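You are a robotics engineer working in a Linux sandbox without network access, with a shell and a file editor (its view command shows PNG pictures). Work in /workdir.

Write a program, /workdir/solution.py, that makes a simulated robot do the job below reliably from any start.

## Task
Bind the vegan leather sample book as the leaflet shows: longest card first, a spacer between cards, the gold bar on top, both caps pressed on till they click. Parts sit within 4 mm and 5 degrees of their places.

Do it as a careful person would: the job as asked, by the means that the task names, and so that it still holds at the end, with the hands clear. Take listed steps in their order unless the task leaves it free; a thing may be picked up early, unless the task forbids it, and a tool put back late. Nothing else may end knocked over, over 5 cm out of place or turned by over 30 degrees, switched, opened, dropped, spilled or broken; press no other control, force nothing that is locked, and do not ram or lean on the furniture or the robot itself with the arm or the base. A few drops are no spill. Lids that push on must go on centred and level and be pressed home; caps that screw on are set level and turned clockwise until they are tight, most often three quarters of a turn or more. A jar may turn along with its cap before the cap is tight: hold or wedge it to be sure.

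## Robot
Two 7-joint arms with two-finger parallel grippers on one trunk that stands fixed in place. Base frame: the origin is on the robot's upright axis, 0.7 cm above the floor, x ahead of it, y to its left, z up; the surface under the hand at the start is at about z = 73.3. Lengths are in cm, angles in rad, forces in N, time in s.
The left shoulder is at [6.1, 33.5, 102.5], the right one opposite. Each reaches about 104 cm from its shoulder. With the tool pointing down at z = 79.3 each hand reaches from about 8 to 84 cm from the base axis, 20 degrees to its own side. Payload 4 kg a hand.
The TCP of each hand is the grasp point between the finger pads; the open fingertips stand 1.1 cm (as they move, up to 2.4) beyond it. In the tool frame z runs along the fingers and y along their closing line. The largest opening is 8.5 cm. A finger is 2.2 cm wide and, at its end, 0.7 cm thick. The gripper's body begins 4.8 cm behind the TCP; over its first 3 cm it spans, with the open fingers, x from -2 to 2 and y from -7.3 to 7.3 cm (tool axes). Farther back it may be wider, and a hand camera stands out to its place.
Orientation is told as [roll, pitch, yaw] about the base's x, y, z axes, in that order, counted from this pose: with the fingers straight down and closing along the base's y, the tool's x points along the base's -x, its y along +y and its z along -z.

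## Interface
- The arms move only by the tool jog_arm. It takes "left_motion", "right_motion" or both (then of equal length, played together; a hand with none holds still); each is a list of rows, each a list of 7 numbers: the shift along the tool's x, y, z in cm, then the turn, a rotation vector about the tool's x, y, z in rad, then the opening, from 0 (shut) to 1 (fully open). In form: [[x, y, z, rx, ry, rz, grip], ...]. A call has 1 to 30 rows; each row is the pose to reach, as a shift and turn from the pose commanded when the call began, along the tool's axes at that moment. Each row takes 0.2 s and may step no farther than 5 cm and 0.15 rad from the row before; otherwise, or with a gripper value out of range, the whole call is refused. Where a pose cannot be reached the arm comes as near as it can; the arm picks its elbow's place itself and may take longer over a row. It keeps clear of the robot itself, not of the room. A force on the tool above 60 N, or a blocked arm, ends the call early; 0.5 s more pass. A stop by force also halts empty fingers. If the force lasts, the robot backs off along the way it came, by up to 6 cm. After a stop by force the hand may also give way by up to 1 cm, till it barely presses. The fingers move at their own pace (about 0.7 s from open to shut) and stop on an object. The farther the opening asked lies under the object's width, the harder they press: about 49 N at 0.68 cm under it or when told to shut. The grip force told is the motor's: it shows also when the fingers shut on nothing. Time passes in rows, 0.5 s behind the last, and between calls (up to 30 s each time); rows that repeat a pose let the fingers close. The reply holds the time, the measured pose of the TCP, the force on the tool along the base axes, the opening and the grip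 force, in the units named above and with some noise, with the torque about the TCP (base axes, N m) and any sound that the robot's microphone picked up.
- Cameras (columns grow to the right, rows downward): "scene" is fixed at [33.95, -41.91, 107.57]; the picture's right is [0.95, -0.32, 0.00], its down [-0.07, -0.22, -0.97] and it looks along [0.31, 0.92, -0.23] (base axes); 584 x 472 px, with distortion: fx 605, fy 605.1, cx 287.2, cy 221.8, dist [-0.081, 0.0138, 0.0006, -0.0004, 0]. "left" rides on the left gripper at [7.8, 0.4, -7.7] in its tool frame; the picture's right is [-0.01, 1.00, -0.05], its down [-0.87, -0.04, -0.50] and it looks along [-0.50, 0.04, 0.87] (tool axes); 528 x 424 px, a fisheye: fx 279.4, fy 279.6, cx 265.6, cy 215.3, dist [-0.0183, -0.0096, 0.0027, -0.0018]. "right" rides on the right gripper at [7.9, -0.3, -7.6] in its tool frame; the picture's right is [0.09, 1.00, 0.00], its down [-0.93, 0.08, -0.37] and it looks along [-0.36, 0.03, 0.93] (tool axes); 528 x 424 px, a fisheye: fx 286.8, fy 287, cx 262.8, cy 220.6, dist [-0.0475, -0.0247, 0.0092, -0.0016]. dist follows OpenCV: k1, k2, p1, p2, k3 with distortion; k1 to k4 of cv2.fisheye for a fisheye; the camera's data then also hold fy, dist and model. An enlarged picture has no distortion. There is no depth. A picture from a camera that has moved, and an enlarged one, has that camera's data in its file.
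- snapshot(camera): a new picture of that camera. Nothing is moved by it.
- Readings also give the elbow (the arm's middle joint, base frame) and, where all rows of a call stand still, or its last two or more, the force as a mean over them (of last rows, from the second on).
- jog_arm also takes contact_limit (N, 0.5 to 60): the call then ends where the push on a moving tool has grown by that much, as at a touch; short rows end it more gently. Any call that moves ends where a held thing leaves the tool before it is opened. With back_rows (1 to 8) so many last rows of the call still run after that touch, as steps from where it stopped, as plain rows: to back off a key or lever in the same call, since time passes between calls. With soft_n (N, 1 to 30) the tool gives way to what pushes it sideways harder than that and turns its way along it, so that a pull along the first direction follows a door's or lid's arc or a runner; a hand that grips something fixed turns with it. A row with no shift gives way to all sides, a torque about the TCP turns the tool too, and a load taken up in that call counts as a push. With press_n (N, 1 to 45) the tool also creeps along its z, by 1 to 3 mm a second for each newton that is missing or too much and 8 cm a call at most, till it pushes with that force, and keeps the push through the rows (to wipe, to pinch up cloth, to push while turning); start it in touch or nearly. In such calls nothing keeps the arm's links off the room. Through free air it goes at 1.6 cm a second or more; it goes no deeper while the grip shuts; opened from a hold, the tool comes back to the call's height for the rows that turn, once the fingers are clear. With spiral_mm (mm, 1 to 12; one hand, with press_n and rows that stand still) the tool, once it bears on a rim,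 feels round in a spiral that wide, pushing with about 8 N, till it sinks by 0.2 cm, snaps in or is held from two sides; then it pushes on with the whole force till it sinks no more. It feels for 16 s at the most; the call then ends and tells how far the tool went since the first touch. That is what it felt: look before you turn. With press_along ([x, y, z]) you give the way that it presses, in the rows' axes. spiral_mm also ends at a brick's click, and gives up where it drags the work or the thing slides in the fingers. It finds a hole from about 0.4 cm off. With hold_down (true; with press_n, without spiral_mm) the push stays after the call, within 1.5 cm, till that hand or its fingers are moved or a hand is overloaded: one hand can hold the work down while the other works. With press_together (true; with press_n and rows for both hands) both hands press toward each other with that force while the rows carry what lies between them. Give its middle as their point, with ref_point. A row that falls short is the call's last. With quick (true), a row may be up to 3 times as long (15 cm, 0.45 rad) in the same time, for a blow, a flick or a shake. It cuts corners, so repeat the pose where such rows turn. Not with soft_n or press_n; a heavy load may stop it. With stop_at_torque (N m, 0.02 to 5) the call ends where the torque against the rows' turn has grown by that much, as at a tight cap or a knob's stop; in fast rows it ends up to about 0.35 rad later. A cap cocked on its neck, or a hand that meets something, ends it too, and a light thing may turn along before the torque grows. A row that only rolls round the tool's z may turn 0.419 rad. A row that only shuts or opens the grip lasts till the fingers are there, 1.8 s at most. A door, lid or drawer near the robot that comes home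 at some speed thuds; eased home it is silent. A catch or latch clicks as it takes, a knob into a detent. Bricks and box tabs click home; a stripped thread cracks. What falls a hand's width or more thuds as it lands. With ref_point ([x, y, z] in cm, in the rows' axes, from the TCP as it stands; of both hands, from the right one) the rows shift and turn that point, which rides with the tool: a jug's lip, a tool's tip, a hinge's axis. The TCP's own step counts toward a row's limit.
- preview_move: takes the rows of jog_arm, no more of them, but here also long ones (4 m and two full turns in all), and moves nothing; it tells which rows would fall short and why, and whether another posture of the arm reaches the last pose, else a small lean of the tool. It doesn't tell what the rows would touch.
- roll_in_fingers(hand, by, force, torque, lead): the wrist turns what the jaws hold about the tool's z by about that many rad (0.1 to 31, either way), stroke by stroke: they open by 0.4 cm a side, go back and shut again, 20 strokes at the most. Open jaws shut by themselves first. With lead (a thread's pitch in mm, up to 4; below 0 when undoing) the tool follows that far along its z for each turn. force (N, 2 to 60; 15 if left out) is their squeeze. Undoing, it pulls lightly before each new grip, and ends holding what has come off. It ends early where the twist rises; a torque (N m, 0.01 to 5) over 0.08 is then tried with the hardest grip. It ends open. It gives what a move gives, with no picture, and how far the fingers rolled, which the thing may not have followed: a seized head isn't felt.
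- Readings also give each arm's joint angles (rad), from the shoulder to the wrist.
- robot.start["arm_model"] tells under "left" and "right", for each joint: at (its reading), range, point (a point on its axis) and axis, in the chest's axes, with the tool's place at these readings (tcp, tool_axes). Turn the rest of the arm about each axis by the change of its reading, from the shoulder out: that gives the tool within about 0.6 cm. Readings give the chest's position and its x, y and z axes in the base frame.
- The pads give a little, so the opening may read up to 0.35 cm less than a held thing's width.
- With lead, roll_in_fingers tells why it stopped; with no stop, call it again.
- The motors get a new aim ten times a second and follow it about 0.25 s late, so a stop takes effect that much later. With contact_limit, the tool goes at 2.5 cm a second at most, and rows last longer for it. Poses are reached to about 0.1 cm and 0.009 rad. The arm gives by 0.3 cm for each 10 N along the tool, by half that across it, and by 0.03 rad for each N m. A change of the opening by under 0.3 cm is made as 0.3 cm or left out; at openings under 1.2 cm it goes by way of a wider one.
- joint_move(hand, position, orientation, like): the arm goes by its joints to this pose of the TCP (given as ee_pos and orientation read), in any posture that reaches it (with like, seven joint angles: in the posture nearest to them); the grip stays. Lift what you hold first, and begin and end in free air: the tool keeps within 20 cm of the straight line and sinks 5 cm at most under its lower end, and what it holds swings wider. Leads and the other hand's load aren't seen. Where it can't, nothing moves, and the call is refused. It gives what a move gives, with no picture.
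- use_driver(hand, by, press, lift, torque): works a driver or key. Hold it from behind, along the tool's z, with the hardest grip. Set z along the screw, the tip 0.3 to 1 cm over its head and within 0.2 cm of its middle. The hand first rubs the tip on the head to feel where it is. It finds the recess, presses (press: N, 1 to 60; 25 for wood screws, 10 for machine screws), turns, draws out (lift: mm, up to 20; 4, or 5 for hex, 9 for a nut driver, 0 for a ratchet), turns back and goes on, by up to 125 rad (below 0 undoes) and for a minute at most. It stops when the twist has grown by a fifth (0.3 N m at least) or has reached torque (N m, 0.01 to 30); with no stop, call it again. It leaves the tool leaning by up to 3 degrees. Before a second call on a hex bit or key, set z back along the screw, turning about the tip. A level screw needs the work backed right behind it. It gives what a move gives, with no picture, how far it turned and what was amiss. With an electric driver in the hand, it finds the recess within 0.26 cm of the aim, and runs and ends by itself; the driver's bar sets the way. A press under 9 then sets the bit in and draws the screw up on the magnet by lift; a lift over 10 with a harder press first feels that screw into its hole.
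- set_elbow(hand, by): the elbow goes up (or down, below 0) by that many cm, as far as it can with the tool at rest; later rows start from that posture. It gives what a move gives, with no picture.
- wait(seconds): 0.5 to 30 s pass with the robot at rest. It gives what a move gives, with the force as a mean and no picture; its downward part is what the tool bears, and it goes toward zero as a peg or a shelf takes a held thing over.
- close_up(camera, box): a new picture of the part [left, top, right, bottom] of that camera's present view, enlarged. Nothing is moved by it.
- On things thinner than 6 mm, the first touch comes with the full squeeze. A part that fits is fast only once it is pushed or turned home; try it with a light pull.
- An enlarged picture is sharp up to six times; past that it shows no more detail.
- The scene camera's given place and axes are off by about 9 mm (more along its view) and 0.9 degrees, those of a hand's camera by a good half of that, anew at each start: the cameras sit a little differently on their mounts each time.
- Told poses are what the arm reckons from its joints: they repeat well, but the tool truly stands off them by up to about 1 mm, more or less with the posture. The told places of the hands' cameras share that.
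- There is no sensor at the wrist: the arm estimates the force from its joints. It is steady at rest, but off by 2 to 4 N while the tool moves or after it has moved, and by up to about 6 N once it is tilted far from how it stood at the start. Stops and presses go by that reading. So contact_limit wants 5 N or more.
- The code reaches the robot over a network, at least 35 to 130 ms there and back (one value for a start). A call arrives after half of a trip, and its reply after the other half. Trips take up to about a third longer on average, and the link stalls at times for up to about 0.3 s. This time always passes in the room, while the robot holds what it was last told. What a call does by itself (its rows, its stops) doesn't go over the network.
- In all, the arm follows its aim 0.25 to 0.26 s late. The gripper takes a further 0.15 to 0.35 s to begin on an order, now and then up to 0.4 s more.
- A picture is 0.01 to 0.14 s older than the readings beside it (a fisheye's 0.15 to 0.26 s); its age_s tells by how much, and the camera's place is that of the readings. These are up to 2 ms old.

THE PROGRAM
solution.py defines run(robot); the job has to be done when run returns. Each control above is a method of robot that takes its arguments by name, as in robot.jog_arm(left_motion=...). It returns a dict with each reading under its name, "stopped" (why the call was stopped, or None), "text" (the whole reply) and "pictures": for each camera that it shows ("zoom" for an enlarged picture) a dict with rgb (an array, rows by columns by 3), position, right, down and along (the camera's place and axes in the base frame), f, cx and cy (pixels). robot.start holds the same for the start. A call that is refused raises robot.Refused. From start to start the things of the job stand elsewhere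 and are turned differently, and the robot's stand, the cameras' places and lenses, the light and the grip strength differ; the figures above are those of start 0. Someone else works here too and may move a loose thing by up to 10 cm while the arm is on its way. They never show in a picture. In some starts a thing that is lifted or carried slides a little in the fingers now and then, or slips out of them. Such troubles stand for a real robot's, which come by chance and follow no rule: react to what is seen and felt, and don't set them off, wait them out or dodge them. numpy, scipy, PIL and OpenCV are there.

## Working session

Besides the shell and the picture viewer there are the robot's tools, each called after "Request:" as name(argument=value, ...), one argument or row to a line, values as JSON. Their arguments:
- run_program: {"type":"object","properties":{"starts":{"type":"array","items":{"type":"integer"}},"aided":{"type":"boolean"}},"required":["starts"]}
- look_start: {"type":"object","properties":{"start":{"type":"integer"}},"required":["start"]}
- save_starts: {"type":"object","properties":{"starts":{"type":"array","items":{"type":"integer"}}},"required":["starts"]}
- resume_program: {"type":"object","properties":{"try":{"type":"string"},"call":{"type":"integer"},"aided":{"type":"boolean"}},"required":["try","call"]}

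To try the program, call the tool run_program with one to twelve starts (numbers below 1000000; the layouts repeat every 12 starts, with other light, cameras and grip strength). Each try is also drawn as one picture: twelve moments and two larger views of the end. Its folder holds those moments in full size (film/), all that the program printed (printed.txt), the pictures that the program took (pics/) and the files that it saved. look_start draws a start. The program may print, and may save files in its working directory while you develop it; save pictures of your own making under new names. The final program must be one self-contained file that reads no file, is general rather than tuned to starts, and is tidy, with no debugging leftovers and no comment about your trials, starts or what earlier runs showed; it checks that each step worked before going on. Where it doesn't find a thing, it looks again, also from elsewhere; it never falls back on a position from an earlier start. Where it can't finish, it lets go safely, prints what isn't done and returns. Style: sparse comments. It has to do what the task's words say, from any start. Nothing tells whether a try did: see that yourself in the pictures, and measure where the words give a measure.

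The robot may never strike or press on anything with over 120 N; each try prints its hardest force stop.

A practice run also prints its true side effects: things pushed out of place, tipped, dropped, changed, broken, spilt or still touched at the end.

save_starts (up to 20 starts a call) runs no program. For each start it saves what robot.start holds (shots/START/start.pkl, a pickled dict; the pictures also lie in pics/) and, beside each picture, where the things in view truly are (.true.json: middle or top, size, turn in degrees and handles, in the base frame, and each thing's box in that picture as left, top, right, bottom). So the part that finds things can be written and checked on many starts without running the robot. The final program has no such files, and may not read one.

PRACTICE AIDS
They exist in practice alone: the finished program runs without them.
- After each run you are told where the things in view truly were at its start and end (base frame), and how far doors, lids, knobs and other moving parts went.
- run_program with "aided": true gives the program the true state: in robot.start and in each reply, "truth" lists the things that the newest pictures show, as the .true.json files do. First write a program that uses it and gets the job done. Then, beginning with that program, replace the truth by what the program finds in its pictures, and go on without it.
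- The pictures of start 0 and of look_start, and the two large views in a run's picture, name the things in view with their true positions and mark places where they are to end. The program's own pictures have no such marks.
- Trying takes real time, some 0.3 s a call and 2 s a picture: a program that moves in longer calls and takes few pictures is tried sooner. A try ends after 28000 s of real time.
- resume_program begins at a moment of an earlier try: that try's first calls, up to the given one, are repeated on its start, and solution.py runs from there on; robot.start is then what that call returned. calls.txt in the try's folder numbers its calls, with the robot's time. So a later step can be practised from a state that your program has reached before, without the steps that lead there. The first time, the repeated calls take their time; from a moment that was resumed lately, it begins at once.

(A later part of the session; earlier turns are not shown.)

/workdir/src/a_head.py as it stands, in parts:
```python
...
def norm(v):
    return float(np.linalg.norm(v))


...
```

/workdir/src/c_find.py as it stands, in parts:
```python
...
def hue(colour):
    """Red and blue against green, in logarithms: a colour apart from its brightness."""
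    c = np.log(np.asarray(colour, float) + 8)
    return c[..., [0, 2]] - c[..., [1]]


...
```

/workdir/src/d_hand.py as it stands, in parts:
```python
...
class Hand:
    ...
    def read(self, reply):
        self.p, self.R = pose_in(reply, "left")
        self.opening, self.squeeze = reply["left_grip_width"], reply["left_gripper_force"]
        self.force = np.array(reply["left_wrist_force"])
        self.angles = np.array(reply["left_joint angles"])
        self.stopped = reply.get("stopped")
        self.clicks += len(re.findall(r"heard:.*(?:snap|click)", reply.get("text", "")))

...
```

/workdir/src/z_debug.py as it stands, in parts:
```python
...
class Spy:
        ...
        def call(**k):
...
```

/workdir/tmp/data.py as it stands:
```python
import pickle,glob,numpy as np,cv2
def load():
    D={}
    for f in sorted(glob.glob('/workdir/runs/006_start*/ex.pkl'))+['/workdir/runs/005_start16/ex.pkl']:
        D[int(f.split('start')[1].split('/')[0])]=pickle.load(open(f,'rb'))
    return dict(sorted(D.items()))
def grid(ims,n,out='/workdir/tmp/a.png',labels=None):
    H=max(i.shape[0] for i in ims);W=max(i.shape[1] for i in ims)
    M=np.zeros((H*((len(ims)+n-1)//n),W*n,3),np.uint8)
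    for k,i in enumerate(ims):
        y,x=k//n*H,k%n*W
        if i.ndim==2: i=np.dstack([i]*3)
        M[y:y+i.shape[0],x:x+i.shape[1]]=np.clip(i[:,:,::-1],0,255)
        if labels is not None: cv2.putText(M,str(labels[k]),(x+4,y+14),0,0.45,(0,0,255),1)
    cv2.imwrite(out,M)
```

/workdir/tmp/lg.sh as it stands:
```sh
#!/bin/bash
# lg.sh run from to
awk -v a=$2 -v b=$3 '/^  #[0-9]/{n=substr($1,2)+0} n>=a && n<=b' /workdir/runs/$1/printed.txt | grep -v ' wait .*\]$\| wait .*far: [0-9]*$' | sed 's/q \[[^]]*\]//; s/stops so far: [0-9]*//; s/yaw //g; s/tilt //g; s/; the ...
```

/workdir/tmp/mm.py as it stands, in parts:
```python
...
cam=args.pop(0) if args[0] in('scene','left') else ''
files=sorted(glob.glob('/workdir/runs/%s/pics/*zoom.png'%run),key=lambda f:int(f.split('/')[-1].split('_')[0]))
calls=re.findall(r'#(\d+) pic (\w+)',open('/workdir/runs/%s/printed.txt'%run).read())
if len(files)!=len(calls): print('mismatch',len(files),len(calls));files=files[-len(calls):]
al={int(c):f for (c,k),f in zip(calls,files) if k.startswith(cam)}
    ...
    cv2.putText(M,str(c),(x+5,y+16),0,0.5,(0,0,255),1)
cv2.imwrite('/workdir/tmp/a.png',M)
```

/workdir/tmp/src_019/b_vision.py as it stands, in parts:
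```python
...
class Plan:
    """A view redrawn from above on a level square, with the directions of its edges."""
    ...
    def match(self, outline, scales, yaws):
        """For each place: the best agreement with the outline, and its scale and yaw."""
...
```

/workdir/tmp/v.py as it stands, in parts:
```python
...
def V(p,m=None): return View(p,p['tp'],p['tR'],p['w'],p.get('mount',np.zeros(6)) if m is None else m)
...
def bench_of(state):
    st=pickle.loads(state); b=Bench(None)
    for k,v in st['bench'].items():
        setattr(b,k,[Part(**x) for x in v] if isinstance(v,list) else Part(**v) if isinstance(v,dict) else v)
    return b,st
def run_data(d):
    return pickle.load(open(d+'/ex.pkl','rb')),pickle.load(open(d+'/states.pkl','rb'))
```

Request:
run_program(
  starts=[73,74,75,76,77,78,79,81],
)

```text
start 73: the program ran to its end; ended at 969 s after 698 calls; force stops 0; side effects: none; picture: runs/022_start73/film.png
truly, at the start (base frame, cm): sample book base middle [76.3, 41.0, 78.1], turned -83.0 degrees; cork sample card middle [71.2, 65.7, 76.6], turned -89.0 degrees; spacer strip middle [54.2, 48.8, 76.5], turned -16.0 degrees; vinyl sample card middle [69.9, 22.0, 76.6], turned -103.0 degrees; spacer strip middle [52.6, 43.6, 76.5], turned -20.0 degrees; pineapple sample card middle [68.4, 13.1, 76.6], turned -103.0 degrees; spacer strip middle [51.0, 39.2, 76.5], turned -34.0 degrees; grape sample card middle [73.3, 56.7, 76.6], turned -89.0 degrees; spacer strip middle [49.6, 34.9, 76.5], turned -2.0 degrees; cactus sample card middle [55.6, 25.3, 76.6], turned -103.0 degrees; spacer strip middle [61.2, 46.4, 76.5], turned 147.0 degrees; mushroom sample card middle [57.8, 65.4, 76.6], turned -89.0 degrees; spacer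 strip middle [59.5, 42.1, 76.5], turned -14.0 degrees; algae sample card middle [54.8, 16.3, 76.6], turned -103.0 degrees; spacer strip middle [57.6, 36.9, 76.5], turned 172.0 degrees; apple sample card middle [59.2, 56.4, 76.6], turned -89.0 degrees
truly, at the end (base frame, cm): sample book base middle [76.5, 41.2, 78.1], turned -82.0 degrees; cork sample card middle [76.4, 41.2, 76.6], turned -82.0 degrees; spacer strip middle [82.5, 42.0, 77.2], turned -82.0 degrees; vinyl sample card middle [77.0, 41.3, 77.1], turned -82.0 degrees; spacer strip middle [82.5, 42.1, 78.7], turned -82.0 degrees; pineapple sample card middle [77.6, 41.4, 77.6], turned -82.0 degrees; spacer strip middle [82.5, 42.1, 79.8], turned -83.0 degrees; grape sample card middle [78.2, 41.5, 78.1], turned -82.0 degrees; spacer strip middle [82.4, 42.0, 77.7], turned -82.0 degrees; cactus sample card middle [78.8, 41.5, 78.6], turned -82.0 degrees; spacer strip middle [82.4, 42.1, 76.7], turned 98.0 degrees; mushroom sample card middle [79.4, 41.6, 79.1], turned -82.0 degrees; spacer strip middle [82.5, 42.1, 78.2], turned -82.0 degrees; algae sample card middle [80.0, 41.7, 79.6], turned -83.0 degrees; spacer strip middle [82.5, 42.0, 79.3], turned 98.0 degrees; apple sample card middle [80.6, 41.8, 80.1], turned -83.0 degrees

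start 74: the program ran to its end; ended at 1276 s after 781 calls; force stops 0; side effects: none; picture: runs/022_start74/film.png
truly, at the start (base frame, cm): sample book base middle [71.7, 49.5, 77.4], turned -109.0 degrees; cork sample card middle [67.7, 73.0, 75.6], turned -93.0 degrees; spacer strip middle [48.5, 55.4, 75.3], turned -153.0 degrees; vinyl sample card middle [68.8, 31.6, 75.6], turned -84.0 degrees; spacer strip middle [48.6, 49.8, 75.3], turned 164.0 degrees; pineapple sample card middle [70.4, 22.3, 75.6], turned -84.0 degrees; spacer strip middle [48.3, 45.0, 75.3], turned 175.0 degrees; grape sample card middle [69.3, 63.5, 75.6], turned -93.0 degrees; spacer strip middle [48.0, 39.3, 75.3], turned 179.0 degrees; cactus sample card middle [52.1, 29.9, 75.6], turned -84.0 degrees; spacer strip middle [56.2, 55.5, 75.3], turned 171.0 degrees; mushroom sample card middle [52.4, 73.7, 75.6], turned -93.0 degrees; spacer strip middle [56.4, 50.1, 75.3], turned 5.0 degrees; algae sample card middle [54.4, 20.7, 75.6], turned -84.0 degrees; spacer strip middle [56.3, 44.2, 75.3], turned 174.0 degrees; apple sample card middle [53.3, 64.3, 75.6], turned -93.0 degrees
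truly, at the end (base frame, cm): sample book base middle [71.9, 49.5, 77.4], turned -108.0 degrees; cork sample card middle [71.8, 49.6, 75.7], turned -109.0 degrees; spacer strip middle [78.2, 47.4, 75.8], turned 71.0 degrees; vinyl sample card middle [72.4, 49.4, 76.2], turned -109.0 degrees; spacer strip middle [78.3, 47.4, 78.1], turned -109.0 degrees; pineapple sample card middle [73.1, 49.1, 76.8], turned -109.0 degrees; spacer strip middle [78.2, 47.4, 76.9], turned -109.0 degrees; grape sample card middle [73.7, 48.9, 77.3], turned -109.0 degrees; spacer strip middle [78.2, 47.4, 79.2], turned -108.0 degrees; cactus sample card middle [74.3, 48.8, 77.9], turned -109.0 degrees; spacer strip middle [78.2, 47.4, 78.6], turned -108.0 degrees; mushroom sample card middle [75.0, 48.5, 78.5], turned -108.0 degrees; spacer strip middle [78.2, 47.4, 77.5], turned 71.0 degrees; algae sample card middle [75.5, 48.3, 79.0], turned -108.0 degrees; spacer strip middle [78.2, 47.4, 76.4], turned -109.0 degrees; apple sample card middle [76.2, 48.0, 79.6], turned -108.0 degrees

start 75: the program ran to its end; ended at 1257 s after 821 calls; force stops 0; side effects: none; picture: runs/022_start75/film.png
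truly, at the start (base frame, cm): sample book base middle [69.3, 52.2, 77.5], turned -75.0 degrees; cork sample card middle [55.6, 79.7, 75.9], turned -70.0 degrees; spacer strip middle [47.2, 56.1, 76.0], turned -154.0 degrees; vinyl sample card middle [69.6, 37.0, 75.9], turned -78.0 degrees; spacer strip middle [48.5, 51.6, 76.0], turned -164.0 degrees; pineapple sample card middle [72.1, 28.9, 75.9], turned -78.0 degrees; spacer strip middle [48.7, 46.9, 76.0], turned 7.0 degrees; grape sample card middle [60.5, 72.5, 75.9], turned -70.0 degrees; spacer strip middle [49.0, 42.6, 76.0], turned -4.0 degrees; cactus sample card middle [53.4, 33.6, 75.9], turned -78.0 degrees; spacer strip middle [55.4, 57.0, 76.0], turned 155.0 degrees; mushroom sample card middle [41.3, 74.4, 75.9], turned -70.0 degrees; spacer strip middle [55.4, 53.0, 76.0], turned -22.0 degrees; algae sample card middle [56.5, 25.6, 75.9], turned -78.0 degrees; spacer strip middle [56.3, 48.3, 76.0], turned -16.0 degrees; apple sample card middle [45.6, 67.0, 75.9], turned -70.0 degrees
truly, at the end (base frame, cm): sample book base middle [69.5, 52.1, 77.5], turned -74.0 degrees; cork sample card middle [69.5, 52.1, 76.0], turned -75.0 degrees; spacer strip middle [75.4, 53.7, 78.2], turned -75.0 degrees; vinyl sample card middle [70.0, 52.3, 76.5], turned -75.0 degrees; spacer strip middle [75.3, 53.7, 79.2], turned -74.0 degrees; pineapple sample card middle [70.6, 52.5, 77.0], turned -75.0 degrees; spacer strip middle [75.3, 53.7, 78.7], turned -75.0 degrees; grape sample card middle [71.2, 52.6, 77.5], turned -75.0 degrees; spacer strip middle [75.3, 53.6, 77.7], turned -75.0 degrees; cactus sample card middle [71.8, 52.7, 78.0], turned -75.0 degrees; spacer strip middle [75.3, 53.7,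 76.1], turned 105.0 degrees; mushroom sample card middle [72.3, 52.9, 78.5], turned -75.0 degrees; spacer strip middle [75.3, 53.8, 76.6], turned -75.0 degrees; algae sample card middle [73.0, 53.0, 79.0], turned -75.0 degrees; spacer strip middle [75.3, 53.7, 77.1], turned -75.0 degrees; apple sample card middle [51.5, 62.4, 74.3], turned -70.0 degrees

start 76: the program ran to its end; ended at 886 s after 604 calls; force stops 0; side effects: none; picture: runs/022_start76/film.png
truly, at the start (base frame, cm): sample book base middle [81.1, 36.5, 78.3], turned -105.0 degrees; cork sample card middle [83.8, 63.4, 76.3], turned -101.0 degrees; spacer strip middle [55.0, 46.9, 76.2], turned 178.0 degrees; vinyl sample card middle [76.6, 23.3, 76.3], turned -93.0 degrees; spacer strip middle [55.5, 42.3, 76.2], turned 22.0 degrees; pineapple sample card middle [76.9, 14.8, 76.3], turned -93.0 degrees; spacer strip middle [55.5, 37.6, 76.2], turned -7.0 degrees; grape sample card middle [84.1, 54.6, 76.3], turned -101.0 degrees; spacer strip middle [56.0, 32.4, 76.2], turned 177.0 degrees; cactus sample card middle [60.9, 24.2, 76.3], turned -93.0 degrees; spacer strip middle [63.1, 47.9, 76.2], turned 166.0 degrees; mushroom sample card middle [69.6, 66.2, 76.3], turned -101.0 degrees; spacer strip middle [63.0, 42.6, 76.2], turned -179.0 degrees; algae sample card middle [61.7, 15.5, 76.3], turned -93.0 degrees; spacer strip middle [64.0, 38.0, 76.2], turned 12.0 degrees; apple sample card middle [69.2, 57.5, 76.3], turned -101.0 degrees
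truly, at the end (base frame, cm): sample book base middle [81.1, 36.5, 78.3], turned -105.0 degrees; cork sample card middle [81.0, 36.5, 76.6], turned -105.0 degrees; spacer strip middle [87.7, 34.6, 77.3], turned -105.0 degrees; vinyl sample card middle [81.7, 36.3, 77.2], turned -105.0 degrees; spacer strip middle [87.7, 34.7, 79.6], turned 75.0 degrees; pineapple sample card middle [82.4, 36.1, 77.7], turned -105.0 degrees; spacer strip middle [87.7, 34.7, 78.5], turned 75.0 degrees; grape sample card middle [83.0, 36.0, 78.3], turned -105.0 degrees; spacer strip middle [87.7, 34.7, 77.9], turned -105.0 degrees; cactus sample card middle [83.7, 35.7, 78.9], turned -105.0 degrees; spacer strip middle [87.7, 34.7, 79.1], turned -105.0 degrees; mushroom sample card middle [84.2, 35.6, 79.5], turned -105.0 degrees; spacer strip middle [87.8, 34.7, 80.2], turned -105.0 degrees; algae sample card middle [85.0, 35.5, 80.0], turned -105.0 degrees; spacer strip middle [87.7, 34.7, 76.7], turned 75.0 degrees; apple sample card middle [85.7, 35.2, 80.6], turned -105.0 degrees

start 77: the program ran to its end; ended at 1365 s after 856 calls; force stops 0; side effects: sb spacer2 was dropped, not set down; picture: runs/022_start77/film.png
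truly, at the start (base frame, cm): sample book base middle [75.2, 43.5, 77.5], turned -86.0 degrees; cork sample card middle [71.1, 72.6, 75.6], turned -86.0 degrees; spacer strip middle [53.3, 52.5, 75.4], turned 177.0 degrees; vinyl sample card middle [74.3, 29.9, 75.6], turned -94.0 degrees; spacer strip middle [53.9, 47.6, 75.4], turned -17.0 degrees; pineapple sample card middle [74.4, 21.2, 75.6], turned -94.0 degrees; spacer strip middle [54.3, 43.1, 75.4], turned 179.0 degrees; grape sample card middle [73.7, 64.1, 75.6], turned -86.0 degrees; spacer strip middle [54.9, 38.4, 75.4], turned -175.0 degrees; cactus sample card middle [57.9, 31.2, 75.7], turned -94.0 degrees; spacer strip middle [61.0, 53.2, 75.4], turned -159.0 degrees; mushroom sample card middle [56.0, 71.6, 75.6], turned -86.0 degrees; spacer strip middle [61.0, 48.8, 75.4], turned 1.0 degrees; algae sample card middle [58.6, 22.4, 75.6], turned -94.0 degrees; spacer strip middle [61.8, 43.8, 75.4], turned -177.0 degrees; apple sample card middle [58.0, 63.0, 75.6], turned -86.0 degrees
truly, at the end (base frame, cm): sample book base middle [76.2, 43.6, 77.5], turned -85.0 degrees; cork sample card middle [76.2, 43.6, 75.7], turned -85.0 degrees; spacer strip middle [83.0, 44.2, 77.6], turned 95.0 degrees; vinyl sample card middle [76.9, 43.7, 76.3], turned -85.0 degrees; spacer strip middle [83.0, 44.2, 75.9], turned 95.0 degrees; pineapple sample card middle [77.5, 43.7, 76.9], turned -85.0 degrees; spacer strip middle [65.6, 42.6, 74.1], turned -89.0 degrees; grape sample card middle [78.1, 43.8, 77.4], turned -85.0 degrees; spacer strip middle [83.0, 44.2, 78.2], turned 95.0 degrees; cactus sample card middle [78.8, 43.8, 78.0], turned -85.0 degrees; spacer strip middle [83.0, 44.2, 77.0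], turned -85.0 degrees; mushroom sample card middle [79.6, 43.9, 78.6], turned -85.0 degrees; spacer strip middle [83.1, 44.2, 76.4], turned -85.0 degrees; algae sample card middle [58.6, 22.4, 75.6], turned -94.0 degrees; spacer strip middle [62.9, 42.2, 74.2], turned -148.0 degrees; apple sample card middle [58.0, 63.0, 75.6], turned -86.0 degrees

start 78: the program ran to its end; ended at 2124 s after 1406 calls; force stops 0; side effects: none; picture: runs/022_start78/film.png
truly, at the start (base frame, cm): sample book base middle [74.8, 40.9, 77.4], turned -75.0 degrees; cork sample card middle [70.9, 65.2, 75.6], turned -93.0 degrees; spacer strip middle [53.0, 50.8, 75.6], turned -5.0 degrees; vinyl sample card middle [70.4, 24.3, 75.6], turned -100.0 degrees; spacer strip middle [52.4, 46.3, 75.6], turned 177.0 degrees; pineapple sample card middle [69.5, 15.0, 75.6], turned -100.0 degrees; spacer strip middle [52.0, 41.4, 75.6], turned -173.0 degrees; grape sample card middle [72.4, 55.8, 75.6], turned -93.0 degrees; spacer strip middle [52.0, 36.6, 75.6], turned -20.0 degrees; cactus sample card middle [55.7, 26.8, 75.6], turned -100.0 degrees; spacer strip middle [59.7, 50.2, 75.6], turned 174.0 degrees; mushroom sample card middle [57.3, 65.9, 75.6], turned -93.0 degrees; spacer strip middle [59.2, 45.5, 75.6], turned 168.0 degrees; algae sample card middle [55.4, 17.4, 75.6], turned -100.0 degrees; spacer strip middle [58.9, 40.3, 75.6], turned -2.0 degrees; apple sample card middle [58.1, 56.5, 75.6], turned -93.0 degrees
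truly, at the end (base frame, cm): sample book base middle [74.8, 40.8, 77.4], turned -75.0 degrees; cork sample card middle [74.7, 40.8, 75.8], turned -75.0 degrees; spacer strip middle [80.8, 42.5, 78.0], turned -75.0 degrees; vinyl sample card middle [75.3, 41.0, 76.3], turned -75.0 degrees; spacer strip middle [80.8, 42.5, 77.0], turned 105.0 degrees; pineapple sample card middle [75.9, 41.2, 76.8], turned -75.0 degrees; spacer strip middle [80.8, 42.5, 77.5], turned 106.0 degrees; grape sample card middle [76.5, 41.3, 77.3], turned -74.0 degrees; spacer strip middle [80.8, 42.4, 78.5], turned -75.0 degrees; cactus sample card middle [77.1, 41.5, 77.8], turned -75.0 degrees; spacer strip middle [80.8, 42.5, 79.1], turned 106.0 degrees; mushroom sample card middle [77.7, 41.6, 78.4], turned -75.0 degrees; spacer strip middle [80.8, 42.5, 75.9], turned 105.0 degrees; algae sample card middle [78.4, 41.8, 78.9], turned -75.0 degrees; spacer strip middle [80.8, 42.6, 76.4], turned -74.0 degrees; apple sample card middle [71.8, 47.7, 74.0], turned 111.0 degrees

start 79: the program ran to its end; ended at 1754 s after 1129 calls; force stops 0; side effects: none; picture: runs/022_start79/film.png
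truly, at the start (base frame, cm): sample book base middle [76.4, 45.9, 77.4], turned -165.0 degrees; cork sample card middle [68.5, 75.3, 75.7], turned -81.0 degrees; spacer strip middle [49.4, 53.2, 75.5], turned -155.0 degrees; vinyl sample card middle [65.5, 31.1, 75.7], turned -85.0 degrees; spacer strip middle [50.4, 47.7, 75.5], turned -168.0 degrees; pineapple sample card middle [66.9, 22.0, 75.7], turned -85.0 degrees; spacer strip middle [51.2, 43.6, 75.5], turned 19.0 degrees; grape sample card middle [71.9, 66.6, 75.7], turned -81.0 degrees; spacer strip middle [52.6, 38.6, 75.5], turned -11.0 degrees; cactus sample card middle [49.2, 29.7, 75.7], turned -85.0 degrees; spacer strip middle [57.0, 55.0, 75.5], turned 178.0 degrees; mushroom sample card middle [53.7, 73.0, 75.7], turned -81.0 degrees; spacer strip middle [57.8, 50.1, 75.5], turned -176.0 degrees; algae sample card middle [51.3, 20.7, 75.7], turned -85.0 degrees; spacer strip middle [58.8, 45.0, 75.5], turned 13.0 degrees; apple sample card middle [56.4, 64.2, 75.7], turned -81.0 degrees
truly, at the end (base frame, cm): sample book base middle [71.5, 47.4, 77.4], turned -168.0 degrees; cork sample card middle [71.5, 47.6, 75.8], turned -168.0 degrees; spacer strip middle [72.8, 41.3, 77.0], turned -168.0 degrees; vinyl sample card middle [71.6, 47.0, 76.3], turned -168.0 degrees; spacer strip middle [72.9, 41.3, 75.9], turned -168.0 degrees; pineapple sample card middle [71.7, 46.3, 76.8], turned -168.0 degrees; spacer strip middle [64.4, 47.7, 73.9], turned 59.0 degrees; grape sample card middle [71.9, 45.7, 77.3], turned -168.0 degrees; spacer strip middle [51.5, 34.3, 73.9], turned 7.0 degrees; cactus sample card middle [56.2, 33.9, 74.5], turned -85.0 degrees; spacer strip middle [72.8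, 41.3, 77.5], turned -168.0 degrees; mushroom sample card middle [53.7, 73.0, 75.7], turned -81.0 degrees; spacer strip middle [72.8, 41.3, 76.4], turned -168.0 degrees; algae sample card middle [51.5, 20.6, 75.7], turned -85.0 degrees; spacer strip middle [67.3, 46.6, 75.9], turned 12.0 degrees; apple sample card middle [56.4, 64.2, 75.7], turned -81.0 degrees

start 81: the program ran to its end; ended at 1753 s after 1232 calls; force stops 0; side effects: none; picture: runs/022_start81/film.png
truly, at the start (base frame, cm): sample book base middle [66.9, 51.9, 77.3], turned -103.0 degrees; cork sample card middle [69.9, 78.5, 75.7], turned -91.0 degrees; spacer strip middle [43.1, 58.9, 75.5], turned 9.0 degrees; vinyl sample card middle [70.2, 34.7, 75.7], turned -84.0 degrees; spacer strip middle [42.8, 53.7, 75.5], turned -12.0 degrees; pineapple sample card middle [71.8, 25.1, 75.7], turned -84.0 degrees; spacer strip middle [42.3, 48.7, 75.5], turned -7.0 degrees; grape sample card middle [71.6, 68.8, 75.7], turned -91.0 degrees; spacer strip middle [42.3, 43.8, 75.5], turned -4.0 degrees; cactus sample card middle [55.7, 33.3, 75.7], turned -84.0 degrees; spacer strip middle [50.6, 58.4, 75.5], turned -173.0 degrees; mushroom sample card middle [56.6, 78.7, 75.7], turned -91.0 degrees; spacer strip middle [50.4, 53.3, 75.5], turned 24.0 degrees; algae sample card middle [57.9, 23.7, 75.7], turned -84.0 degrees; spacer strip middle [49.3, 48.5, 75.5], turned -176.0 degrees; apple sample card middle [57.6, 69.0, 75.7], turned -91.0 degrees
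truly, at the end (base frame, cm): sample book base middle [67.0, 51.9, 77.3], turned -103.0 degrees; cork sample card middle [66.8, 51.9, 75.7], turned -103.0 degrees; spacer strip middle [73.0, 50.5, 76.4], turned 77.0 degrees; vinyl sample card middle [67.4, 51.8, 76.2], turned -103.0 degrees; spacer strip middle [73.1, 50.5, 77.4], turned 77.0 degrees; pineapple sample card middle [68.1, 51.6, 76.7], turned -103.0 degrees; spacer strip middle [73.1, 50.5, 78.5], turned -103.0 degrees; grape sample card middle [68.6, 51.5, 77.3], turned -103.0 degrees; spacer strip middle [73.0, 50.5, 79.0], turned -103.0 degrees; cactus sample card middle [69.3, 51.4, 77.8], turned -103.0 degrees; spacer strip middle [73.0, 50.5, 76.9], turned -103.0 degrees; mushroom sample card middle [69.9, 51.2, 78.3], turned -103.0 degrees; spacer strip middle [73.0, 50.5, 75.8], turned 77.0 degrees; algae sample card middle [70.5, 51.1, 78.8], turned -103.0 degrees; spacer strip middle [73.0, 50.5, 78.0], turned -103.0 degrees; apple sample card middle [71.2, 50.9, 79.4], turned -103.0 degrees
```

```bash
cd /workdir/tmp && cat > ev.py <<'E'
import sys,glob,re
AB={'it slipped out of the fingers':'slip','it was not found':'notfound','the fingers met something':'met','the fingers missed it':'missed','it cannot be taken as it lies':'cannot','it did not stay where it was seen':'notstay'}
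for d in sorted(glob.glob('/workdir/runs/%s_start*'%sys.argv[1]),key=lambda d:int(d.split('start')[1])):
    t=open(d+'/printed.txt').read();out=[];cur=last='';n=0
    def add(s):
        global last
        if cur!=last: out.append('|'+cur); last=cur
        out.append(f'{n}:{s}')
    for l in t.splitlines():
        m=re.match(r'  #(\d+)',l)
        if m: n=m.group(1)
        if l.startswith('====='): cur=l[6:].replace(' ','')
        elif l.startswith('TROUBLE'):
            if not out or 'DROP' not in out[-1]: add(AB.get(l[8:],l[8:40]))
        elif l.startswith('STRAY'): add('stray('+','.join(str(round(float(x))) for x in re.search(r'tilt (\S+) (\S+)',l).groups())+')')
        elif l.startswith('rescue'): add('rescue')
        elif l.startswith('NOT'): add('NT')
        elif l.startswith('The book'): out.append('DONE')
        elif l.startswith('DROP'): add(l[:8].replace(' ',''))
        elif l.startswith(('AGAIN','Traceback','clicked False','Stopped','DRAW','NUDGE')) or 'Error' in l or 'Trouble:' in l or 'REFUSED' in l: add(l[:44].strip())
        elif 'stopped' in l and not (cur.startswith('cap') and 'force' in l): add('STOP'+l.split("stopped")[1].split(":")[-1][4:16])
        if 'heard' in l and m and 'snap' not in l: add(l[l.index("heard")+7:][:8])
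    s=' '.join(out); N=int(sys.argv[2]) if len(sys.argv)>2 else 700
    print(d.split('start')[-1],n,s[:N]+(' ...' if len(s)>N else ''))
E
python3 ev.py 022 1100
```

```text
73 698 |card6 409:DROP0.9 519:stray(1,-1) 520:rescue DONE
74 781 |spacer3 276:DROP0.4 291:stray(1,0) 292:rescue 302:STOP force on th |spacer4 380:DROP1.0 393:stray(0,0) 394:rescue 404:STOP force on th |spacer6 546:DROP1.1 559:stray(0,0) 560:rescue |card7 615:DROP1.1 628:stray(0,0) 629:rescue |cap8 725:clicked False 768:clicked False DONE
75 821 |card2 168:DROP0.8 180:stray(0,0) 181:rescue |card3 267:DROP0.9 279:stray(0,0) 280:rescue |card4 366:DROP0.9 378:stray(0,0) 379:rescue |spacer6 553:DROP0.4 568:stray(0,0) 569:rescue |card7 619:DROP0.0 634:stray(0,0) 664:missed 680:stray(0,0) 681:rescue 689:slip 703:stray(0,0) 704:rescue 709:STOP force on th 709:met 724:stray(0,0) 725:rescue 751:missed 767:stray(0,0) 768:rescue 773:STOP force on th 773:met 788:stray(0,0) 789:rescue 797:slip 811:stray(0,0) 812:rescue 820:slip 820:Stopped at the card 8: it slipped out of the
76 604 |spacer5 365:DROP0.9 377:stray(-1,0) 378:rescue 385:STOP held thing  385:missed 401:stray(-1,0) 402:rescue 413:STOP force on th DONE
77 856 |card2 177:DROP0.2 189:stray(1,0) |card4 315:DROP0.7 327:stray(0,0) 328:rescue |spacer4 388:DROP0.3 409:stray(0,15) 410:rescue 416:STOP force on th 416:met 432:stray(10,0) 433:rescue 439:STOP force on th 440:STOP force on th 440:met 464:stray(4,15) 465:rescue 470:STOP force on th 470:met 486:stray(3,15) 487:rescue 492:STOP force on th 492:met 535:stray(9,0) 536:rescue 542:STOP force on th 543:STOP force on th 543:met 565:stray(0,0) 566:rescue 576:#576 joint_move REFUSED it found no way th 578:#578 joint_move REFUSED it found no way th 580:#580 joint_move REFUSED it found no way th 582:#582 joint_move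 REFUSED it found no way th |card5 638:DROP0.4 650:stray(0,0) |spacer5 688:NT 696:NT 696:notfound 711:stray(3,0) 712:rescue 717:STOP force on th 717:met 732:stray(4,0) 733:rescue 738:STOP force on th 738:met 753:stray(8,0) 754:rescue 759:STOP force on th 759:met 774:stray(8,0) 775:rescue 781:STOP force on th 781:met 800:stray(3,0) 801:rescue 806:STOP force on th 806:met 821:stray(4,0) 822:rescue 829:STOP force on th 829:met 846:stray(3,0) 847:rescue 852:STOP force on th 853:STOP force on  ...
78 1406 |spacer2 197:STOP held thing  197:slip 212:stray(0,0) 221:STOP force on th |spacer4 340:DROP1.0 352:stray(0,0) 353:rescue 359:STOP held thing  359:missed 375:stray(0,0) 376:rescue 384:missed 400:stray(0,0) 401:rescue |spacer5 485:DROP1.2 497:stray(1,0) 498:rescue 509:STOP force on th |card6 555:DROP1.1 567:stray(0,0) 568:rescue |spacer6 621:DROP0.7 661:stray(0,0) |card7 705:DROP0.6 1405:Stopped at the card 8: it was not found. Not
79 1129 |spacer1 183:DROP0.6 197:stray(0,0) 198:rescue 208:STOP force on th 216:cannot 238:stray(1,0) 243:cannot 265:stray(1,0) 266:rescue 275:STOP force on th 297:STOP force on th 299:AGAIN entry 0.867 307:STOP force on th 309:AGAIN entry 0.844 315:STOP force on th 317:AGAIN entry 0.865 323:STOP force on th 325:AGAIN entry 0.880 331:STOP force on th 333:AGAIN entry 0.862 333:it would not go onto the posts 336:STOP force on th |spacer2 412:STOP force on th 414:AGAIN entry 0.856 422:STOP force on th 424:AGAIN entry 0.894 430:STOP force on th 432:AGAIN entry 0.850 438:STOP force on th 440:AGAIN entry 0.882 446:STOP force on th 448:AGAIN entry 0.884 448:it would not go onto the posts |spacer3 520:DROP0.7 535:stray(0,0) |card4 585:DROP0.0 606:stray(-10,6) 607:rescue 634:missed 651:stray(0,0) 663:slip 759:notfound 854:notfound 950:notfound 1032:notfound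 1127:notfound 1128:Stopped at the card 5: it was not found. Not
81 1232 |spacer5 372:DROP0.1 389:stray(0,0) 390:rescue |card6 449:DROP1.0 462:stray(0,0) 463:rescue |spacer6 522:DROP0.3 542:stray(0,0) |card7 593:DROP0.0 606:stray(6,1) 607:rescue 612:STOP force on th 612:met 626:stray(6,1) 627:rescue 632:STOP force on th 632:met 646:stray(6,2) 647:rescue |bar7 693:NT 693:notfound 770:notfound 844:notfound 920:notfound 1005:notfound 1069:notfound 1153:notfound 1230:notfound 1231:Stopped at the bar: it was not found. Not do
```

```bash
cd /workdir/tmp && cat > mx.py <<'E'
import sys,cv2,numpy as np,glob,re
# mx.py runno ncols size start:call[s|l] ...   (nearest picture at or before the call; s = scene, l = left)
n=int(sys.argv[2]); S=int(sys.argv[3]); fs=[]
for a in sys.argv[4:]:
    s,cs=a.split(':'); d='/workdir/runs/%s_start%s'%(sys.argv[1],s)
    files=sorted(glob.glob(d+'/pics/*zoom.png'),key=lambda f:int(f.split('/')[-1].split('_')[0]))
    calls=re.findall(r'#(\d+) pic (\w+)',open(d+'/printed.txt').read())
    if len(files)!=len(calls): print('mismatch',len(files),len(calls)); files=files[-len(calls):]
    for c in cs.split(','):
        cam=c[-1] if c[-1] in 'sl' else 'l'
        k,f=max((int(k),f) for (k,x),f in zip(calls,files) if x[0]==cam and int(k)<=int(c.rstrip('sl')))
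        fs.append(('%s:%d'%(s,k),f))
M=np.zeros((S*((len(fs)+n-1)//n),S*n,3),np.uint8)
for k,(c,f) in enumerate(fs):
    i=cv2.imread(f);s=S/max(i.shape[:2]);i=cv2.resize(i,None,fx=s,fy=s,interpolation=cv2.INTER_AREA)[:S,:S]
    y,x=k//n*S,k%n*S
    M[y:y+i.shape[0],x:x+i.shape[1]]=i
    cv2.putText(M,c,(x+5,y+16),0,0.5,(0,0,255),1)
cv2.imwrite('/workdir/tmp/a.png',M)
E
python3 mx.py 022 4 390 75:634,635s,724 77:409,410s,711,712s 78:715 79:606,675 81:606,693
```

```text
(no output)
```

View /workdir/tmp/a.png

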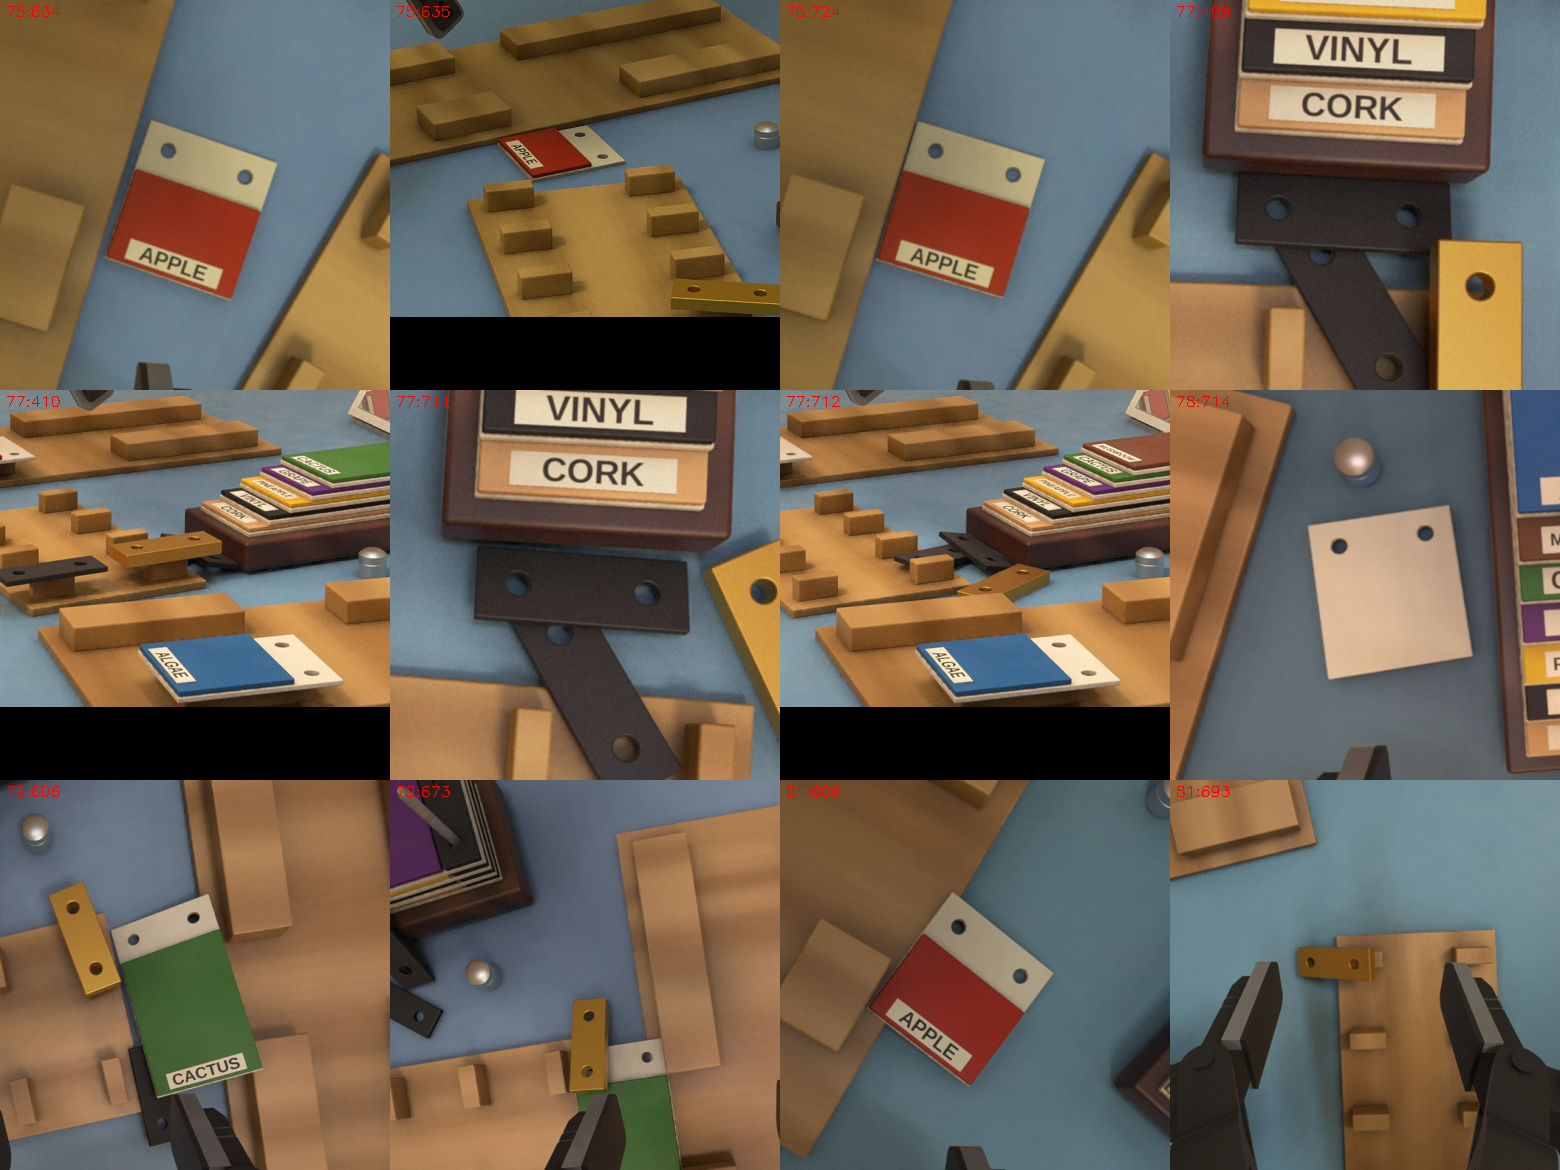

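```bash
cd /workdir/tmp && ./lg.sh 022_start81 700 712 230 | grep -v joint_move | head -14; ./lg.sh 022_start79 197 216 130 | grep -v "joint_move\|pic" ; ./lg.sh 022_start79 275 299 130 | grep -v "joint_move\|pic\|tips"; ./lg.sh 022_start78 194 197 110; python3 mx.py 022 5 312 79:197,216,238,265,279,292,299 81:542,546,705
```

```text
 #701 pic left 136
 #705 pic left 137
fallen <bar [50.75 43.64 74.97] 83.0 26.8 2.8 s0.960 q1.00> <bar [55.52 61.6 79.45] 112.8 18.4 -0.3 s0.960 q0.83> <bar [55.33 59.9 80.88] 43.1 -30.6 -6.7 s0.960 q0.77> <bar [57.19 41.07 93.02] 143.1 22.5 15.7 s0.960 q0.77> <bar [5
fallen <bar [51.1 42.85 74.24] 85.7 26.7 -0.8 s0.960 q1.00> <bar [61.73 17.29 66.65] 93.7 0.4 -42.6 s0.960 q0.97> <bar [57.3 25.43 75.24] 124.2 -24.6 -19.5 s0.960 q0.83> <bar [47.93 45.72 82.6 ] 114.9 -40.1 -3.0 s0.960 q0.70> <bar
fallen <spacer [69.73 47. 76.77] 102.7 0.4 1.3 s0.969 q0.81> <spacer [68.17 53.18 69.11] 15.2 18.7 -53.8 s0.969 q0.59> <spacer [71
STRAY <spacer [69.73 47. 76.77] 102.7 0.4 0.0 s0.969 q0.81>
rescue 3.765 2.937 [ 0. -0. -90.] [0. 2.131 1.903]
 #202 jog_arm [67.74, 46.49, 84.62] F [-1.6, -0.6, 1.1] w 2.93 0.1 
 #203 jog_arm [67.67, 46.49, 80.2] F [-2.7, 0.7, 2.4] w 2.93 0.1 
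 #204 jog_arm [67.68, 46.49, 78.71] F [-1.0, -0.7, 1.8] w 2.93 0.0 
 #205 jog_arm [67.68, 46.49, 78.72] F [-1.1, -0.7, 1.8] w 1.92 17.3 
 #206 jog_arm [67.69, 46.43, 84.55] F [-0.3, 0.5, -0.1] w 1.92 16.8 
 #208 jog_arm [48.47, 47.25, 77.74] F [-2.5, 0.0, 1.5] w 1.92 17.2 stopped in row 15 : the force on the tool changed by as much as
 #209 jog_arm [48.47, 47.25, 77.74] F [-2.4, 0.0, 0.9] w 2.48 0.1 
 #210 jog_arm [48.36, 47.24, 84.55] F [-0.7, 2.1, 1.8] w 2.48 0.0 
 #211 jog_arm [48.35, 47.24, 84.57] F [-1.1, 1.1, 0.9] w 6.48 0.0 
seen <spacer [51.13 46.36 74.47] 96.0 0.0 0.2 s0.969 q1.00> <bar [60.09 39.9 75.75] 109.6 -0.8 -0.1 s0.969 q0.99> <spacer [51.24 4
TROUBLE it cannot be taken as it lies
 #275 jog_arm [50.47, 47.66, 77.77] F [-3.1, 0.8, 1.2] w 1.92 16.3 stopped in row 15 : the force on the tool changed by as much as
 #276 jog_arm [50.47, 47.66, 77.77] F [-3.0, 1.0, 0.8] w 2.56 0.1 
 #277 jog_arm [50.49, 47.68, 84.62] F [-2.0, 0.9, 0.0] w 2.56 0.1 
 #278 jog_arm [50.5, 47.69, 84.62] F [-1.6, 0.9, 0.2] w 6.57 0.1 
seen <spacer [49.47 53.38 75.59] 115.3 -0.0 0.0 s0.969 q0.99> <bar [60.02 39.95 75.81] 109.3 -0.4 -0.2 s0.969 q0.98> <spacer [52.6
 #284 jog_arm [50.73, 46.95, 78.91] F [-1.2, -1.3, 2.0] w 6.57 0.1 
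close <spacer [50.73 46.52 74.72] -80.5 -0.5 0.1 s0.969 q0.80>
grasp 5.600 6.424
 #287 jog_arm [50.7, 46.93, 78.16] F [-2.2, 0.2, 1.5] w 6.57 0.0 
 #288 jog_arm [50.69, 46.91, 76.3] F [-1.7, -1.4, 1.0] w 6.57 0.1 
 #289 jog_arm [50.7, 46.93, 76.58] F [-3.3, -1.2, 6.9] w 5.47 16.4 
 #290 jog_arm [50.68, 46.94, 84.55] F [-2.6, -0.3, 1.8] w 5.47 16.7 
posts now <posts [72.81 41.28 81. ] -77.9 -0.0 0.0 s0.969 q1.00>
held <spacer [71.55 47.07 82.73] -77.9 0.0 -0.2 s0.969 q0.80> <spacer [71.65 46.75 82.66] -81.7 2.4 -0.3 s0.969 q0.85>
 #294 jog_arm [72.6, 42.08, 83.43] F [-0.7, 0.5, 0.8] w 5.47 16.8 
held <spacer [72.86 41.27 81.5 ] -78.0 0.0 -0.0 s0.969 q0.85> <spacer [72.81 41.3 81.59] -78.0 0.2 0.9 s0.969 q0.87>
 #297 jog_arm [72.69, 42.02, 83.23] F [-2.3, -1.2, 1.7] w 5.47 16.6 stopped in row 6 : the force on the tool changed by as much as
AGAIN entry 0.867
 #194 jog_arm [52.42, 45.9, 77.36] F [-0.3, 0.9, 0.6] w 6.27 0.0 
 #195 jog_arm [52.43, 45.89, 77.39] F [-0.3, 0.8, 0.7] w 5.4 16.5 
 #196 jog_arm [52.38, 45.92, 84.61] F [0.0, -0.6, -2.4] w 5.4 16.3 
 #197 joint_move [58.9, 44.3, 84.04] F [0.2, -0.4, -0.7] w 5.17 0.1 stopped : the held thing left the tool
TROUBLE it slipped out of the fingers
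```

View /workdir/tmp/a.png

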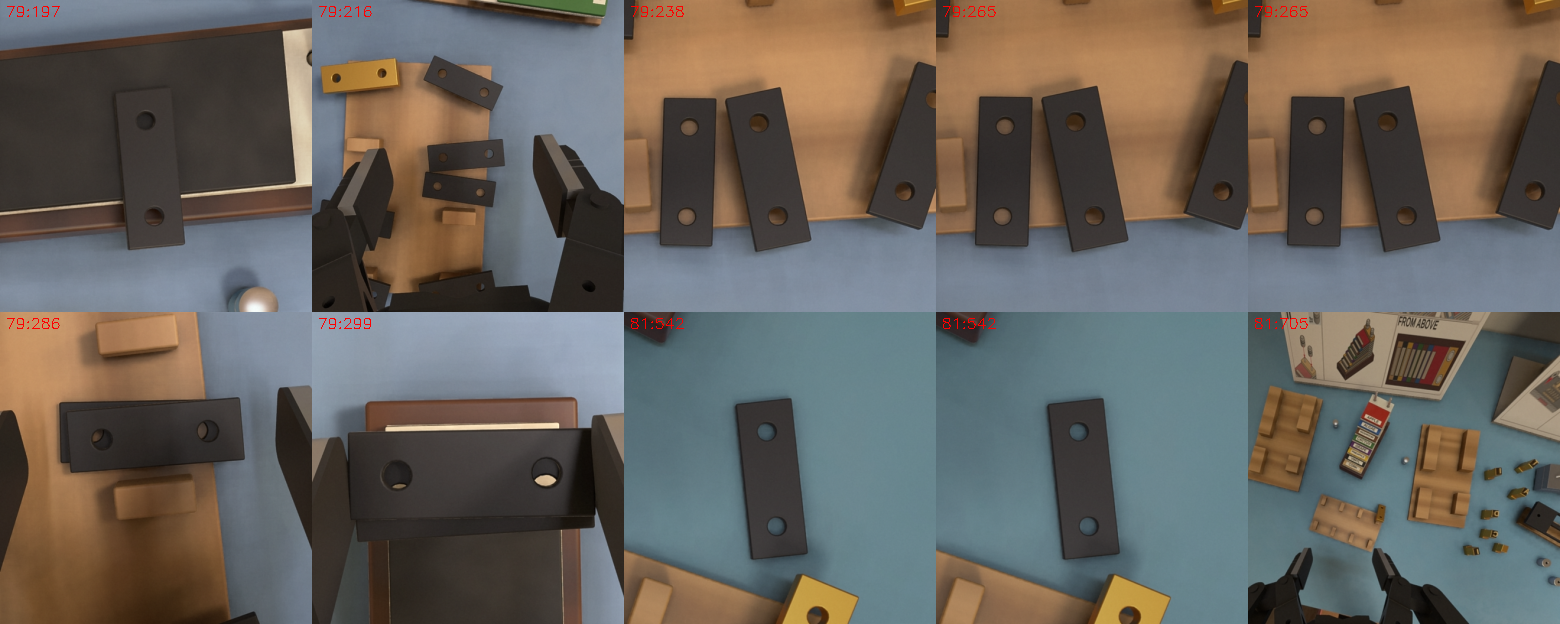

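```bash
cd /workdir/tmp && ./lg.sh 022_start81 706 722 200 | grep -v joint_move | head -6; ./lg.sh 022_start75 680 690 120 | grep -v joint_move;  ./lg.sh 022_start75 709 709 90; cat > t8.py <<'E'
from v import *
ims=[]
for s in (75,77,79):
    d='/workdir/runs/022_start%d'%s
    shots,states=run_data(d); b,st=bench_of(states[min(states)]); print(b.table_z,b.tray_z,b.scale)
    views=[V(x,st['mount']) for x in shots[:6]]
    mid=np.array([65,45,b.table_z])
    plans=[Plan(v,mid,45,3) for v in views]
    bare=np.any([(np.linalg.norm(hue(p.image)-b.table_hue,axis=2)<0.16)&p.clear for p in plans],0)
    im=np.zeros(bare.shape+(3,))
    for p in plans: im[p.clear]=p.image[p.clear]
    im[bare]=im[bare]*[0.4,1.2,0.4]
    ims.append(cv2.resize(im[::-1,::-1],(520,520),interpolation=cv2.INTER_NEAREST))
grid(ims,3)
E
python3 t8.py
```

```text
 #713 pic left 138
 #716 pic left 139
fallen
 #721 pic left 140
 #722 pic left 141
 #680 pic left 132
fallen <card7 [52.69 64.07 74.28] 20.4 -0.2 0.1 s0.922 q1.00> <card7 [49.11 62.72 74.42] -160.3 4.5 -34.4 s0.922 q0.54> 
STRAY <card7 [52.69 64.07 74.28] 20.4 -0.2 0.1 s0.922 q1.00>
 #681 pic scene 133
rescue 4.389 6.165 [ 0. 0. 180.] [-1.891 -0. 1.621]
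 #684 jog_arm [50.94, 63.44, 84.52] F [-0.9, -0.9, 0.7] w 6.33 0.0 
 #685 jog_arm [50.95, 63.42, 77.37] F [0.9, -0.5, 1.3] w 6.33 0.0 
 #686 jog_arm [51.01, 63.52, 76.28] F [0.6, -0.3, 7.3] w 6.33 1.8 
 #687 jog_arm [51.02, 63.62, 76.55] F [-1.3, -0.4, 10.7] w 5.14 1.8 
 #689 jog_arm [50.99, 63.6, 84.59] F [-0.2, -1.3, -0.4] w 5.11 0.0 
TROUBLE it slipped out of the fingers
draw 0
lean 0.524
 #709 jog_arm [49.83, 62.96, 77.45] F [0.6, -1.2, 1.8] w 6.14 0.5 stopped in row 4 : the f
TROUBLE the fingers met something
74.12780401825651 76.10413003483639 0.922404983586478
73.53674690440883 75.48422388460892 1.0539165483597996
73.82754555609165 75.63623622325304 0.9686089572807568
```

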